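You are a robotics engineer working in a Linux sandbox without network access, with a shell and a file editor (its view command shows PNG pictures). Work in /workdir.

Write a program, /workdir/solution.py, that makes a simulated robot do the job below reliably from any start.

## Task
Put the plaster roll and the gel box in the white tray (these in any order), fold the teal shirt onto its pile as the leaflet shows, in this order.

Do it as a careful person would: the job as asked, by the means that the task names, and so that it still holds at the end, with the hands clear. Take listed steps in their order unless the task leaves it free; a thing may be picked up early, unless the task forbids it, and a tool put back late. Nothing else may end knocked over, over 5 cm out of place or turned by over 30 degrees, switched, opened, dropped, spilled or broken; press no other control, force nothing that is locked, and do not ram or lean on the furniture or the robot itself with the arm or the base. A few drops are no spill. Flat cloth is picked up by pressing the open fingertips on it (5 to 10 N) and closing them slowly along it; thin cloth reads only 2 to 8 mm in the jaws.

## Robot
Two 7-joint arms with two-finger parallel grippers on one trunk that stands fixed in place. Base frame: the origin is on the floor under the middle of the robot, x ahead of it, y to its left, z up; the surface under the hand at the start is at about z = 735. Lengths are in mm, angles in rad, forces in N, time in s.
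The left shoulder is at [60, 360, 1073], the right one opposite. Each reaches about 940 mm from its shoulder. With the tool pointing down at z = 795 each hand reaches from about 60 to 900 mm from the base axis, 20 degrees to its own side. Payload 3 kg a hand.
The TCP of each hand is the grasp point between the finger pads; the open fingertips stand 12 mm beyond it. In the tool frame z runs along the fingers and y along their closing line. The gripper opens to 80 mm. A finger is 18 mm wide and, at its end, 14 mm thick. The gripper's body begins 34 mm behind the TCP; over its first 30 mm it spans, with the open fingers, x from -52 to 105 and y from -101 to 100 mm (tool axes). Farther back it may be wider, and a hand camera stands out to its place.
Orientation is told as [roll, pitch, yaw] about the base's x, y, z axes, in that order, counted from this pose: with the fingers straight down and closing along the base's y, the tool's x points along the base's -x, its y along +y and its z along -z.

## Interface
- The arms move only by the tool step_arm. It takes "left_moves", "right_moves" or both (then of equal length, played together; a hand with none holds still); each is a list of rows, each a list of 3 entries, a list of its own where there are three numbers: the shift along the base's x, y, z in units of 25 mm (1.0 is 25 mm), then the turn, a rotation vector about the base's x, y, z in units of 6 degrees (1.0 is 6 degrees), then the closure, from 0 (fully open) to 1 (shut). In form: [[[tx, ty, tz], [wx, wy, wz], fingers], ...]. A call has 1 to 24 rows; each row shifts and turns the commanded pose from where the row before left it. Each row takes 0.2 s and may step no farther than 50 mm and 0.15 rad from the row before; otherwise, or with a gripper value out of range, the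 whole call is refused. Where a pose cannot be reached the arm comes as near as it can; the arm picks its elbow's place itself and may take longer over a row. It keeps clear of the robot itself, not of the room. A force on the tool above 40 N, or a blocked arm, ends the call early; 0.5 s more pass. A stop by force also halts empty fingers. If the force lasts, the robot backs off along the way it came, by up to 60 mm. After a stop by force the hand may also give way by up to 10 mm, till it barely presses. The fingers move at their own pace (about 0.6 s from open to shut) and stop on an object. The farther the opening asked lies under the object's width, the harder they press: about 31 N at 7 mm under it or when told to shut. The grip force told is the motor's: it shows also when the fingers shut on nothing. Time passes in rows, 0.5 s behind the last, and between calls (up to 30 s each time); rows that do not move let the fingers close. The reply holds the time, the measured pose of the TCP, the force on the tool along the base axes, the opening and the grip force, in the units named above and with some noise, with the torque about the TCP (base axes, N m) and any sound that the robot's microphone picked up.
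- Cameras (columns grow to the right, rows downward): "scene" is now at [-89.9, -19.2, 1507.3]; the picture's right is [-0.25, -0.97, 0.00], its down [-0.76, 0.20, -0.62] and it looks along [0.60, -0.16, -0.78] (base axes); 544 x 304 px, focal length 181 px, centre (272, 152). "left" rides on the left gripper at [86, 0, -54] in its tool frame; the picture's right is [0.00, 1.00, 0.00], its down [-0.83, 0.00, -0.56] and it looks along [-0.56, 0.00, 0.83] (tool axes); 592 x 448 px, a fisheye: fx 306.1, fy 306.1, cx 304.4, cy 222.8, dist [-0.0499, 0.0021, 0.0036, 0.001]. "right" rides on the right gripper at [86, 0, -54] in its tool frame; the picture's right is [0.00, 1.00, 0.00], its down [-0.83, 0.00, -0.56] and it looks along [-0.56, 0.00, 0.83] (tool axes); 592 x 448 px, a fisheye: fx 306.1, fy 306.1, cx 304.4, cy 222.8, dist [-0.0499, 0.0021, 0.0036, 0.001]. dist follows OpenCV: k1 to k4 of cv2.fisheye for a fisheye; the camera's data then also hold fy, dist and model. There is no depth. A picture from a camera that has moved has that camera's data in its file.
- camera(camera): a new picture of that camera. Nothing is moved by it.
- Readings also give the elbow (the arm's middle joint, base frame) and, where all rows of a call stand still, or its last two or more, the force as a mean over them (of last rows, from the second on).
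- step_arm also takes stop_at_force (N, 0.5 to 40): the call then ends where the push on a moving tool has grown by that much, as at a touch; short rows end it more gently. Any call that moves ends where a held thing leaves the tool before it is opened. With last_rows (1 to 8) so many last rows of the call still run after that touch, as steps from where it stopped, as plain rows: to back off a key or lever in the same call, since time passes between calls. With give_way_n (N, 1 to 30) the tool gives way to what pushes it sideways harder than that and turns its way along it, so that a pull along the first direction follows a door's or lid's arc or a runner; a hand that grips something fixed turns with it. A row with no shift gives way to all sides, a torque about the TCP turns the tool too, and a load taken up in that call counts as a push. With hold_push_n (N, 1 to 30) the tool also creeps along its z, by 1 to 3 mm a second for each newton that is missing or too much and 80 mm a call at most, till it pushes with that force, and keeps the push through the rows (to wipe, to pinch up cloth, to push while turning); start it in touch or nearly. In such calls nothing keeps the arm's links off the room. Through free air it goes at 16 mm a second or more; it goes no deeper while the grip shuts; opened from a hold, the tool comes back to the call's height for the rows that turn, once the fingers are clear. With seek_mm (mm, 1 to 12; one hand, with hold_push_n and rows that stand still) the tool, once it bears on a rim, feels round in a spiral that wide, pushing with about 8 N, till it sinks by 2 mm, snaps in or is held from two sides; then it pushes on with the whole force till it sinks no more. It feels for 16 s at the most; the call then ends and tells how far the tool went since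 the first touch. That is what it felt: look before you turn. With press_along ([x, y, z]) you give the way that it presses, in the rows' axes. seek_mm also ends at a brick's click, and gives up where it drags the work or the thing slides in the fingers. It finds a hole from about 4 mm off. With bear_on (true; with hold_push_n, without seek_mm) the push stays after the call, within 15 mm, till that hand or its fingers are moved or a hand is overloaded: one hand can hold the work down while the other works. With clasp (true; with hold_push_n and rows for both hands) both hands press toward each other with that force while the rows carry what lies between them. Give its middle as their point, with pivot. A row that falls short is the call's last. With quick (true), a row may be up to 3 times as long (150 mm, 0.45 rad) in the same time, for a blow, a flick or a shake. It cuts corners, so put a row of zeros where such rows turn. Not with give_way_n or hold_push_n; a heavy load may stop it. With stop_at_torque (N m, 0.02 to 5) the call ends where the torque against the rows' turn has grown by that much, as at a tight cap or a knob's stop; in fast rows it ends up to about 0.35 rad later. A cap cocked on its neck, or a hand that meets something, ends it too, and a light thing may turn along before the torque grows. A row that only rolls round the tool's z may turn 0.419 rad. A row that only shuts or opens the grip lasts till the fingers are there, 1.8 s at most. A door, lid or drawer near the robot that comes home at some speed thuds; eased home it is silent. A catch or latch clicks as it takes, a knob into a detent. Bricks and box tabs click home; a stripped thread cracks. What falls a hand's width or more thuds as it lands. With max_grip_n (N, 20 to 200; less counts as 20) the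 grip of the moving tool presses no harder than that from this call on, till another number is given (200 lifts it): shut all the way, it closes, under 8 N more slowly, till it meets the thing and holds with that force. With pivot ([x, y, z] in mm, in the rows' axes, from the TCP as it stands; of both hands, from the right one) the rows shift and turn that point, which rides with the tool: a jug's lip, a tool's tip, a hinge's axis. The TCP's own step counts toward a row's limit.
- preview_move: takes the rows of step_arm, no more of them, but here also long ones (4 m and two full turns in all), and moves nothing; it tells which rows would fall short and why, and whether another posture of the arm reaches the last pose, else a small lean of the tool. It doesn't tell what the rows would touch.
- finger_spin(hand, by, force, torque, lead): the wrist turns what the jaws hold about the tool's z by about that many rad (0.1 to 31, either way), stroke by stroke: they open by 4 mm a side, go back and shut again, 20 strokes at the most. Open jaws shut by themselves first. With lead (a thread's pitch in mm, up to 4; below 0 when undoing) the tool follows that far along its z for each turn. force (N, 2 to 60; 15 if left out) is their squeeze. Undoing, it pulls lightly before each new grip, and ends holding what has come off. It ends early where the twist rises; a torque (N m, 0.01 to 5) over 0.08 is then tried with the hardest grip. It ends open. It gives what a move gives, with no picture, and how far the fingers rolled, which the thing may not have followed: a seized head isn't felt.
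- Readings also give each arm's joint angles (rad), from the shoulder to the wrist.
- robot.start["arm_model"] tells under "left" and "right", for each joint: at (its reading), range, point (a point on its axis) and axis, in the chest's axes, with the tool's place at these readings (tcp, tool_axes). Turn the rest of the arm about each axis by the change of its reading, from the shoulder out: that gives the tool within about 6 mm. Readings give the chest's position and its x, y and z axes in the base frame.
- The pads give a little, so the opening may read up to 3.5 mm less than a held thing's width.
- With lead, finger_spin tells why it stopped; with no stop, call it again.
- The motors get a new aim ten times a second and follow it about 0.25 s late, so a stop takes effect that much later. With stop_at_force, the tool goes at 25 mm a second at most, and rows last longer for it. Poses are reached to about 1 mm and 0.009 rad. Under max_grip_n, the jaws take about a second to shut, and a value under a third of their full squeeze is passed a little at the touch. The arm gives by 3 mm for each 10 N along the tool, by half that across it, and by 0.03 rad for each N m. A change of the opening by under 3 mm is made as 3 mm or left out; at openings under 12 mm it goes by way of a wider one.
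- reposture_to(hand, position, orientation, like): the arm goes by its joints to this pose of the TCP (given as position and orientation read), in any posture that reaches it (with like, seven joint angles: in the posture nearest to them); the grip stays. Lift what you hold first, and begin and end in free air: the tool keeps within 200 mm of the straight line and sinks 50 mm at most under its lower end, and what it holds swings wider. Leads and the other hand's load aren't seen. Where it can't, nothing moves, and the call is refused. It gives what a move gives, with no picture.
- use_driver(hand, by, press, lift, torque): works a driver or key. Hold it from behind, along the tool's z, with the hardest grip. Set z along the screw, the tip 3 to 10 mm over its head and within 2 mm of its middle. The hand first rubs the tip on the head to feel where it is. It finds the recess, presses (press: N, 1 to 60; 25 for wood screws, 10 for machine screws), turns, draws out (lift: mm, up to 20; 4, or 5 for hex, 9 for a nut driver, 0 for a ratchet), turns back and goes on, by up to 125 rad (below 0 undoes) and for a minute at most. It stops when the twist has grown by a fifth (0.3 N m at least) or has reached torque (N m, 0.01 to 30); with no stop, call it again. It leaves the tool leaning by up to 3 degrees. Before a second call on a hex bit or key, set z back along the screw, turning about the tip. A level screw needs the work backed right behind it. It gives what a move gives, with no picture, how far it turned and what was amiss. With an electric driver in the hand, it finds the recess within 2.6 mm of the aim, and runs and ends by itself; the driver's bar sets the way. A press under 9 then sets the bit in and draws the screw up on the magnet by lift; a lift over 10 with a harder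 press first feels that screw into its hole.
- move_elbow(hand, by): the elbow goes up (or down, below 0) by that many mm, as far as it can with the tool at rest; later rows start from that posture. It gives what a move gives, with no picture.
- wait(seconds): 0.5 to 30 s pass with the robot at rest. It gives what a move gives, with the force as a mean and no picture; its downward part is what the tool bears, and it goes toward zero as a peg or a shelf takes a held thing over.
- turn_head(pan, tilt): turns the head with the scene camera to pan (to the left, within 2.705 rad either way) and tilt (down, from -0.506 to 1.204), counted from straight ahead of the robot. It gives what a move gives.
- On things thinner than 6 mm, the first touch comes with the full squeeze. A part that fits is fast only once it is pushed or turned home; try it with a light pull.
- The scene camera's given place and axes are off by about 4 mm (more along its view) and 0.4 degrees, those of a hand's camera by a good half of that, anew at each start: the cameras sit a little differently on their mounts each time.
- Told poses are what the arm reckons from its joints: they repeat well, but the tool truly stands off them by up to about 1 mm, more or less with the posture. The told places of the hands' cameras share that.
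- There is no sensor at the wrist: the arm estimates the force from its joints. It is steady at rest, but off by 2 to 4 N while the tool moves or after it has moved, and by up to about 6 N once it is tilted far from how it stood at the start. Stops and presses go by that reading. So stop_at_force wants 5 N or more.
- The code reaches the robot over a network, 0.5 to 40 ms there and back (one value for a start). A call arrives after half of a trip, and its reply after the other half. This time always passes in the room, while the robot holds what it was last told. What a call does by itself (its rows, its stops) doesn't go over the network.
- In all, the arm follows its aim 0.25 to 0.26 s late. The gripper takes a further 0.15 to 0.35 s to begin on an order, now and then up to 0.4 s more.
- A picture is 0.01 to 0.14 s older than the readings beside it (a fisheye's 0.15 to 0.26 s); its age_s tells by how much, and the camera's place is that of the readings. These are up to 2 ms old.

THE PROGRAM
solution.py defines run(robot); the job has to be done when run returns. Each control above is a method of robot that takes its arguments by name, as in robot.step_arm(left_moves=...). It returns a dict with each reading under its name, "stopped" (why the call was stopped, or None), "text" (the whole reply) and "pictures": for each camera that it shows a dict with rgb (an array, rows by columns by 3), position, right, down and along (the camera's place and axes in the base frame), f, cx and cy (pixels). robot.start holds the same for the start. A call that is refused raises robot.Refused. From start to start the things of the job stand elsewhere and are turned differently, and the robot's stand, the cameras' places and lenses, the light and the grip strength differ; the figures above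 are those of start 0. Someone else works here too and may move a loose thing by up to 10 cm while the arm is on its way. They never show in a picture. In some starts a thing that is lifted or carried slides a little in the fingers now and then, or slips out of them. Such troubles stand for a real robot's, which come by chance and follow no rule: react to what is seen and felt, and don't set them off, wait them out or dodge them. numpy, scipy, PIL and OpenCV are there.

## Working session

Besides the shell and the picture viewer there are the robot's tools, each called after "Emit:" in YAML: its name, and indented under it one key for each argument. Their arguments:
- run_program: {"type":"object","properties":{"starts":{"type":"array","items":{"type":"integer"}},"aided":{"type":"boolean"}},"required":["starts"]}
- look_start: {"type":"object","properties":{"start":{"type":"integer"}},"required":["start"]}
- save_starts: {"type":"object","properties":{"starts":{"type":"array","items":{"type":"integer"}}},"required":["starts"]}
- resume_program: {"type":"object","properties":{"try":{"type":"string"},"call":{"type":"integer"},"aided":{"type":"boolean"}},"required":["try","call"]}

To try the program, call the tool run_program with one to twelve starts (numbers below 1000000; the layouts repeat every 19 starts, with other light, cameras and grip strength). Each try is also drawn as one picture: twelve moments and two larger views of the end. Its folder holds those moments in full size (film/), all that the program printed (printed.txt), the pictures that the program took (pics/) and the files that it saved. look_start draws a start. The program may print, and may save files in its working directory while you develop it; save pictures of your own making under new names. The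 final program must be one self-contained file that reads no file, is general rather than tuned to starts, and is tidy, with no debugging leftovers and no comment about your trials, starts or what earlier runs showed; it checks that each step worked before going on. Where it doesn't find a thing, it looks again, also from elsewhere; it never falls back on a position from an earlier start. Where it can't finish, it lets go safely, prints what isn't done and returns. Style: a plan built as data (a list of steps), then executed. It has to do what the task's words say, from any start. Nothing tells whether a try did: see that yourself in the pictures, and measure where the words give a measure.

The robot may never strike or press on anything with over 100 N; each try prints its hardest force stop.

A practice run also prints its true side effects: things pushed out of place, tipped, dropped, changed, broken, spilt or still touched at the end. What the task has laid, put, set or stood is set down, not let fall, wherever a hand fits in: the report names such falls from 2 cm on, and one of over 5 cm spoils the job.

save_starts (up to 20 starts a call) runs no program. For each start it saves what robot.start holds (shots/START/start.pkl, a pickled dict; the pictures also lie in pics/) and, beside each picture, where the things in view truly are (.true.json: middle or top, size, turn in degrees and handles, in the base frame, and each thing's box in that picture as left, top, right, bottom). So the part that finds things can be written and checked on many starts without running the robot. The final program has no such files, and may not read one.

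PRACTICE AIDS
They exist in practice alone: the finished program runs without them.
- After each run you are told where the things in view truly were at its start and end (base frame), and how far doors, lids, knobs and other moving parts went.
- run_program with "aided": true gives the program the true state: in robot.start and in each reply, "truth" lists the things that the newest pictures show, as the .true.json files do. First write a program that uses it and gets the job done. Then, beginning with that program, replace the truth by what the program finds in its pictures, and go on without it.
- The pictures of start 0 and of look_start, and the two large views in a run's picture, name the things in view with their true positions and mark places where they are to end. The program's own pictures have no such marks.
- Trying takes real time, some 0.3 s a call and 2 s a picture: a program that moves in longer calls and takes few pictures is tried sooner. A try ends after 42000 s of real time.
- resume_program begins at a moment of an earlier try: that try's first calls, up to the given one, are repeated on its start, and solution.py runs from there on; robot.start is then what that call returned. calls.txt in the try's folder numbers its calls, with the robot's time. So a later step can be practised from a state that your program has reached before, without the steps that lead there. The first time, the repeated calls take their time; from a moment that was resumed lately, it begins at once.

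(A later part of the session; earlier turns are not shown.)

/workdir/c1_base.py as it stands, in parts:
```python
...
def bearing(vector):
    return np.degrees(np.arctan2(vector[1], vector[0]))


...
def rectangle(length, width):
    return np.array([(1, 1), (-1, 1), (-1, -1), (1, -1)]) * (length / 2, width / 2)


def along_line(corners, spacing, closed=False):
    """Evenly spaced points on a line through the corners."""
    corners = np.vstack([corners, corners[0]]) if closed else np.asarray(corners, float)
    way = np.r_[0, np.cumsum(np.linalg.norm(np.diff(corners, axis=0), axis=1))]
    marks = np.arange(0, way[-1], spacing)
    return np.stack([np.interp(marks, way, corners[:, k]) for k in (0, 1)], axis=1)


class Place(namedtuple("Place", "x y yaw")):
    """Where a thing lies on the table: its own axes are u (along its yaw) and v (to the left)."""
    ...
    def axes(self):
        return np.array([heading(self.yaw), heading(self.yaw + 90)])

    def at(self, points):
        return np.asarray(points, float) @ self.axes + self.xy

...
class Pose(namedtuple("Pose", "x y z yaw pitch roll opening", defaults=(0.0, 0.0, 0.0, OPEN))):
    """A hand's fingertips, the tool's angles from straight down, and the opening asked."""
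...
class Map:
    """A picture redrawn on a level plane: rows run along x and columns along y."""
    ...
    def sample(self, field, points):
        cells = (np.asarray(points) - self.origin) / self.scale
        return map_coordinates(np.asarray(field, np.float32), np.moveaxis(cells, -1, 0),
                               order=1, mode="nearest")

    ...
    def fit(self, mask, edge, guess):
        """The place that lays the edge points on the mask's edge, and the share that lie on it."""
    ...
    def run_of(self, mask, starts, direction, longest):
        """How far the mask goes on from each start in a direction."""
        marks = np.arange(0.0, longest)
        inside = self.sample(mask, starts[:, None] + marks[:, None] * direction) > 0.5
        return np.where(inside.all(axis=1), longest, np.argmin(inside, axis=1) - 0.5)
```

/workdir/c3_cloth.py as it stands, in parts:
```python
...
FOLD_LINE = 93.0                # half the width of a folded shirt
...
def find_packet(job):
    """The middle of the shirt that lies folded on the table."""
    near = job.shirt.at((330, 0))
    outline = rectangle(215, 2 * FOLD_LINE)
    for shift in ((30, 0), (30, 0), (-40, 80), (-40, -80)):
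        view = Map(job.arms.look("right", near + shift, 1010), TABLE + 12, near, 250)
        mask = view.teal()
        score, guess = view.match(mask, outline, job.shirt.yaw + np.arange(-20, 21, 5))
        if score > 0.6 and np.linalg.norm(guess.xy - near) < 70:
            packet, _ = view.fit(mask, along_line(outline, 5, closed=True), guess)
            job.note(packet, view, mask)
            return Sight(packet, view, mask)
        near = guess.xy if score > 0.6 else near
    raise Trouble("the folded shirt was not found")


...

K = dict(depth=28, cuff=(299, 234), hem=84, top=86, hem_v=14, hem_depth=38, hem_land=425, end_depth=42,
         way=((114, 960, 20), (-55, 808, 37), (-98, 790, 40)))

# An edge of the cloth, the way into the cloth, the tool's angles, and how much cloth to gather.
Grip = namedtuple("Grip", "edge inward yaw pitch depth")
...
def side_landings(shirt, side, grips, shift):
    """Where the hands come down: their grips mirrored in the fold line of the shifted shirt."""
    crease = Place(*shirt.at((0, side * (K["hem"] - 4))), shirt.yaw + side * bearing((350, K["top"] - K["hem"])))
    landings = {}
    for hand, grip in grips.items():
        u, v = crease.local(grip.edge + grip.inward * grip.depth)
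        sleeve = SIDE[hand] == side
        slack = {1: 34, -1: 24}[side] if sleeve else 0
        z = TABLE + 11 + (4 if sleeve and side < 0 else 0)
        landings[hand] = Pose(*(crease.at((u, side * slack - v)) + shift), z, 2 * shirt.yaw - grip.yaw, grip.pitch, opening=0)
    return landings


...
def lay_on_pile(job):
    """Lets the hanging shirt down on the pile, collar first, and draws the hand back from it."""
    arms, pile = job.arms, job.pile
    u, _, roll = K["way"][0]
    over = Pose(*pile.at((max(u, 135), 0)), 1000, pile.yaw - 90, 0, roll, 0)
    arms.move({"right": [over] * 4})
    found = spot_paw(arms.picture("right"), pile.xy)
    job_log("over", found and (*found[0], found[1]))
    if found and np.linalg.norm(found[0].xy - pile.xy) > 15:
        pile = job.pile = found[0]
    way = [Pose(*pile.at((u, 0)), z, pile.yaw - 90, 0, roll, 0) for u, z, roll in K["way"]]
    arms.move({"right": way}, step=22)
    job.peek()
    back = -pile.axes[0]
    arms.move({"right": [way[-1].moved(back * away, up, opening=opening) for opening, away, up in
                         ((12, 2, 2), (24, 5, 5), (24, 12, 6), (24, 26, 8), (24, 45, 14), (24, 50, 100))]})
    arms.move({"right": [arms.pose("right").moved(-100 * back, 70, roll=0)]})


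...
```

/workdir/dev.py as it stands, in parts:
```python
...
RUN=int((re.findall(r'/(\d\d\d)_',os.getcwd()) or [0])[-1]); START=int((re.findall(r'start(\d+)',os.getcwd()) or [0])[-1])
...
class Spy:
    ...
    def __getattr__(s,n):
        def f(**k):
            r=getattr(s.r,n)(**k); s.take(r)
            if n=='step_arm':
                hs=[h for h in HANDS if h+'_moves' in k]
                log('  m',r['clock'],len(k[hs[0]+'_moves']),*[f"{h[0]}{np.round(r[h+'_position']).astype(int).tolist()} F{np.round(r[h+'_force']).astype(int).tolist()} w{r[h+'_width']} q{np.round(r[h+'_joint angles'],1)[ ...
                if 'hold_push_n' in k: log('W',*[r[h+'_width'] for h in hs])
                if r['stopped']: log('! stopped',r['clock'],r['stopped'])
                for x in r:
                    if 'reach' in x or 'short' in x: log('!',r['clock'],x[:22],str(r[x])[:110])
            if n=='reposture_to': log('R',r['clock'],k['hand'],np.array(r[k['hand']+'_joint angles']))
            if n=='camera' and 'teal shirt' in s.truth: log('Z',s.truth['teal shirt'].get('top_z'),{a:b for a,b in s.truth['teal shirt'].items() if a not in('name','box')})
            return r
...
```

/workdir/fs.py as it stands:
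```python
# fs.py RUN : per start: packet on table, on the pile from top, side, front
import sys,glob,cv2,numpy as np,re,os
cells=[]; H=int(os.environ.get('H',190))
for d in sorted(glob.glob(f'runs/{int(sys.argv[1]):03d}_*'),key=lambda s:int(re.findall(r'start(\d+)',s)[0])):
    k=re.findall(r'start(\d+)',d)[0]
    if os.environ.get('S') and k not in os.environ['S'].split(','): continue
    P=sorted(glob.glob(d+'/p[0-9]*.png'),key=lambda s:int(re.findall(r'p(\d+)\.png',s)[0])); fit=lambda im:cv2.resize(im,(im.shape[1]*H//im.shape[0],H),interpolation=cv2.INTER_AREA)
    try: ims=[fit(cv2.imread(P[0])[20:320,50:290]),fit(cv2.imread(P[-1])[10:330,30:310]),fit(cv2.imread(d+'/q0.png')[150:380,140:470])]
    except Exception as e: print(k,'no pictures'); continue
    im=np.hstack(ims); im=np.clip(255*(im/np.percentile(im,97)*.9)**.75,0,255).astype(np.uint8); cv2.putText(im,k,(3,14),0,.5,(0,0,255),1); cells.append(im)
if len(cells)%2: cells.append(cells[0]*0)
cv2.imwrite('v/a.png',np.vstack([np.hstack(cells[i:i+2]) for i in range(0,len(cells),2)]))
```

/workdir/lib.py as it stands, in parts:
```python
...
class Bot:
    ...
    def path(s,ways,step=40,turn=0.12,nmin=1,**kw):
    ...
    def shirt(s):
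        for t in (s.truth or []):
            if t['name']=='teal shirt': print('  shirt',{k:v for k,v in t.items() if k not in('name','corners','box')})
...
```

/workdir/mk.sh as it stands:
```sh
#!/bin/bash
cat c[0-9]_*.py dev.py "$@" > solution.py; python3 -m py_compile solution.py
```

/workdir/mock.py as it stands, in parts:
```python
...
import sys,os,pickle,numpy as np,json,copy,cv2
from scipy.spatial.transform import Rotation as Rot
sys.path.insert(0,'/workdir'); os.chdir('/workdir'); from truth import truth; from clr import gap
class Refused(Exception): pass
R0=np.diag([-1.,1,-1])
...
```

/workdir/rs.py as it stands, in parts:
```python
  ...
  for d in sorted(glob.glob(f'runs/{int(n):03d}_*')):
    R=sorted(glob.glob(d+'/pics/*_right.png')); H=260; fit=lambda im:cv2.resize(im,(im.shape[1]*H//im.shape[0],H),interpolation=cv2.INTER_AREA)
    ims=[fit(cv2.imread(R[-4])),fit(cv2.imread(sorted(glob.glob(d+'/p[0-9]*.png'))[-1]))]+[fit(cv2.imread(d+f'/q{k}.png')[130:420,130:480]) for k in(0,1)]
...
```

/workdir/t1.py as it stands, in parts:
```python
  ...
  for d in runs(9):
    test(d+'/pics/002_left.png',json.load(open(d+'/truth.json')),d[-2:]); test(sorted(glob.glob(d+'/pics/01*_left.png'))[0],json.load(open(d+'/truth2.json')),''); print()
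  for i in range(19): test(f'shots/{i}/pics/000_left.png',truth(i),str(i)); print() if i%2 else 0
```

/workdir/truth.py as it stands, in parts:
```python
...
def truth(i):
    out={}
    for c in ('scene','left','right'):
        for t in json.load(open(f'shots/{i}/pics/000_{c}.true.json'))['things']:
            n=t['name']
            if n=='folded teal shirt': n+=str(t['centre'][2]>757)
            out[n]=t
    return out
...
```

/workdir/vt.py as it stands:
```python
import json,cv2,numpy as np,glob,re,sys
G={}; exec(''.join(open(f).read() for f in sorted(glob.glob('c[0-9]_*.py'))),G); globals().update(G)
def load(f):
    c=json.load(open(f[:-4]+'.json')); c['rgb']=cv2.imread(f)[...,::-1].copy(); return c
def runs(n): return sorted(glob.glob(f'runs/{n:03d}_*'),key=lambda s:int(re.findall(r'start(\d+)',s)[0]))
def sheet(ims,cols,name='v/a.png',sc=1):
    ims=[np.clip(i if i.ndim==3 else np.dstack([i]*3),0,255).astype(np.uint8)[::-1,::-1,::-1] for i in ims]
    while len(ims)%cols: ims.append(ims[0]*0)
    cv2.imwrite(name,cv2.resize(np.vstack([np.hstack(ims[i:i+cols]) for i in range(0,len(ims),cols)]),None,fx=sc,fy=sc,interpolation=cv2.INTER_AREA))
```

View /workdir/v/a.png

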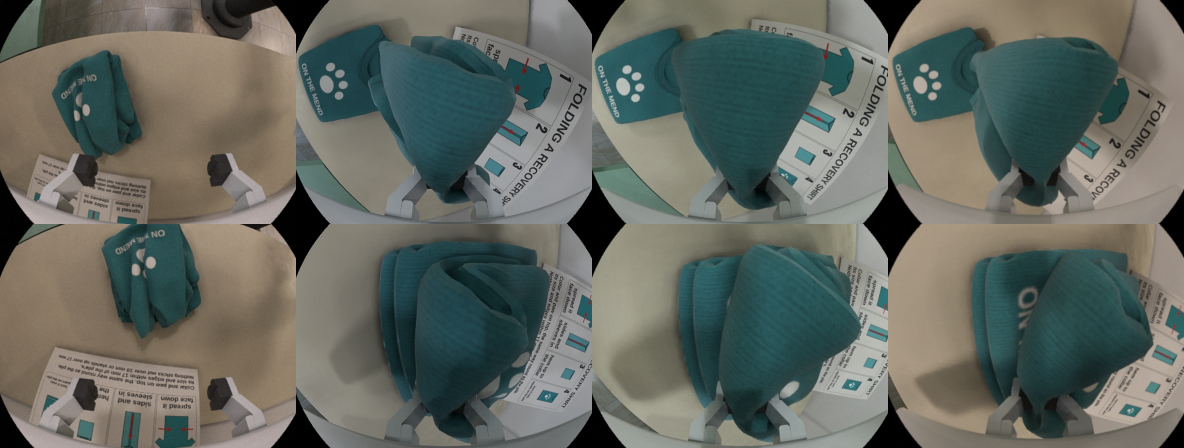

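```bash
cd /workdir && cat > top.py <<'E'
# top.py RUN : final top view in the pile's frame with its true outline (red), +-25 mm (blue); prints edges
from vt import *
import os
cells=[]; S=os.environ.get('S'); sc=float(os.environ.get('SC',.8))
for d in runs(int(sys.argv[1])):
    k=re.findall(r'start(\d+)',d)[0]
    if S and k not in S.split(','): continue
    R=sorted(glob.glob(d+'/pics/*_right.png'))
    if not os.path.exists(d+'/q1.png'): continue
    p=load(R[-3]); v=Map(p,795,np.array(p['position'][:2]),400)
    q=json.load(open(d+'/truth.json')).get('pile'); Q=Place(*q['centre'][:2],q['yaw']+90)
    g=np.dstack(np.meshgrid(np.arange(-160,160.),np.arange(-135,135.),indexing='ij')); P=Q.at(g)
    im=np.dstack([v.sample(v.rgb[...,c],P) for c in range(3)]); im=np.clip(255*(im/np.percentile(im,97)*.9)**.7,0,255).astype(np.uint8).copy()
    for m,c in((0,(255,0,0)),(25,(0,0,255)),(-25,(0,0,255))): cv2.rectangle(im,(135-94-m,160-114-m),(135+94+m,160+114+m),c,1)
    im=im[::-1,::-1,::-1].copy(); cv2.putText(im,k,(3,14),0,.5,(0,0,255),1)
    if os.environ.get('F'):
        f=[cv2.resize(cv2.imread(d+f'/q{n}.png')[a:a+195,140:470],(270,160),interpolation=cv2.INTER_AREA) for n,a in((0,165),(1,150))]
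        f=np.vstack(f); im=np.hstack([im,np.clip(255*(f/np.percentile(f,97)*.9)**.7,0,255).astype(np.uint8)])
    cells.append(im)
n=int(os.environ.get('C',3 if os.environ.get('F') else 6))
while len(cells)%n: cells.append(cells[0]*0)
cv2.imwrite('v/a.png',cv2.resize(np.vstack([np.hstack(cells[i:i+n]) for i in range(0,len(cells),n)]),None,fx=sc,fy=sc,interpolation=cv2.INTER_AREA))
E
F=1 S=60,61,64,65,69,72 python3 top.py 14
```

```text
(no output)
```

View /workdir/v/a.png

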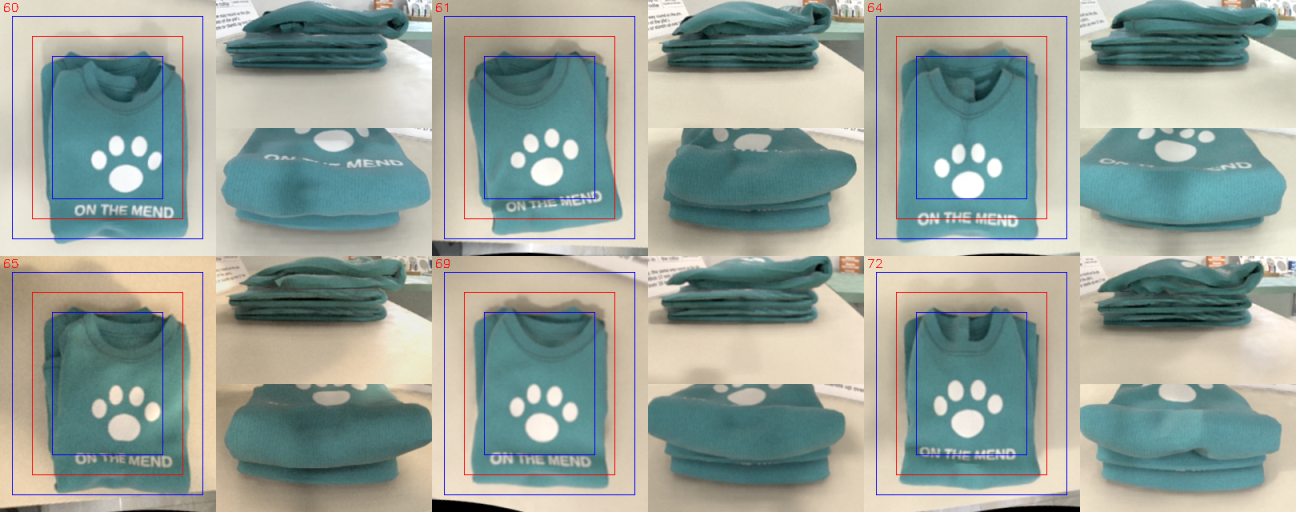

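```bash
cd /workdir && python3 - <<'E'
s=open('c3_cloth.py').read()
def rep(a,b):
    global s
    assert s.count(a)==1,(s.count(a),a); s=s.replace(a,b)
rep('''            packet, _ = view.fit(mask, along_line(outline, 5, closed=True), guess)
''','''            stations = np.arange(-85, 71, 5)
            left, right = (view.run_of(mask, guess.at(np.c_[stations, 0 * stations]), side * guess.axes[1], 150)
                           for side in (1, -1))
            slope, offset = theilslopes((left - right) / 2, stations, method="joint")[:2]
            packet = Place(*guess.at((0, offset)), guess.yaw + np.degrees(slope))
''')
rep("outline = rectangle(215, 2 * FOLD_LINE)","outline = rectangle(215, 180)")
rep('''    crease = Place(*shirt.at((0, side * (K["hem"] - 4))), shirt.yaw + side * bearing((350, K["top"] - K["hem"])))
''','''    crease = Place(*shirt.at((0, side * (K["half"] - {1: 1, -1: 5}[side]))), shirt.yaw)
''')
rep("slack = {1: 34, -1: 24}[side] if sleeve else 0","slack = {1: 38, -1: 20}[side] if sleeve else 0")
a=s.index('K = dict('); b=s.index('# An edge of the cloth')
s=s[:a]+'''K = dict(depth=28, cuff=(299, 234), half=90, hem_v=14, hem_depth=38, hem_land=418, end_depth=60, lay_z=794, lay_roll=40)

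'''+s[b:]
rep('''    u, _, roll = K["way"][0]
    over = Pose(*pile.at((max(u, 135), 0)), 1000, pile.yaw - 90, 0, roll, 0)
''','''    hang = 250 - K["end_depth"]
    over = Pose(*pile.at((150, 0)), 1000, pile.yaw - 90, 0, 15, 0)
''')
rep('''for u, z, roll in K["way"]]
''','''for u, z, roll in (
        (150, 762 + hang, 15), (100, 757 + hang, 20), (158 - hang, K["lay_z"] + 20, K["lay_roll"] - 3), (115 - hang, K["lay_z"], K["lay_roll"]))]
''')
open('c3_cloth.py','w').write(s)
b=open('c1_base.py').read()
b=b.replace("from scipy.spatial.transform import Rotation\n","from scipy.spatial.transform import Rotation\nfrom scipy.stats import theilslopes\n")
open('c1_base.py','w').write(b)
E
cat > e.py <<'E'
VAR={}
for k,(h,d) in zip((68,71,73,74,75,77,78,79,80,81,82,83),[(h,d) for h in (87,92) for d in (60,60,68,68,76,76)]):
    VAR[k]=dict(half=h,end_depth=d)
E
./mk.sh e.py; python3 mock.py 68 71 73 74 75 77 78 79 80 81 82 83
```

```text
68 150s 4 26 [[-15, 90], [0, -15], [-70, 0]] {0: 77, 1: 47, 2: 69, 3: 108} 
71 147s 4 26 [[-2, 15], [0, -15], [-70, 0]] {0: 75, 1: 48, 2: 70, 3: 107} 
73 153s 4 26 [[-20, 130], [0, -15], [-70, 0]] {0: 66, 1: 47, 2: 69, 3: 108} 
74 148s 4 26 [[-20, 130], [0, -15], [-70, 0]] {0: 66, 1: 47, 2: 69, 3: 108} 
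75 152s 4 26 [[-19, 115], [0, -15], [-130, 0]] {0: 61, 1: 26, 2: 21, 3: 107} 
77 152s 4 26 [[-20, 165], [0, -15], [-100, 0]] {0: 59, 1: 35, 2: 57, 3: 108} 
78 148s 4 26 [[-2, 15], [0, -15], [-70, 0]] {0: 75, 1: 48, 2: 68, 3: 107} 
79 153s 4 26 [[-20, 125], [0, -15], [-120, 0]] {0: 61, 1: 30, 2: 23, 3: 107} 
80 150s 4 25 [[-15, 90], [0, -15], [-90, 0]] {0: 77, 1: 39, 2: 55, 3: 108} 
81 150s 4 26 [[-20, 130], [0, -15], [-120, 0]] {0: 61, 1: 31, 2: 23, 3: 107} 
82 150s 4 26 [[-20, 130], [0, -15], [-120, 0]] {0: 61, 1: 31, 2: 23, 3: 107} 
83 148s 4 26 [[-2, 15], [0, -15], [-70, 0]] {0: 75, 1: 48, 2: 68, 3: 107} 
```

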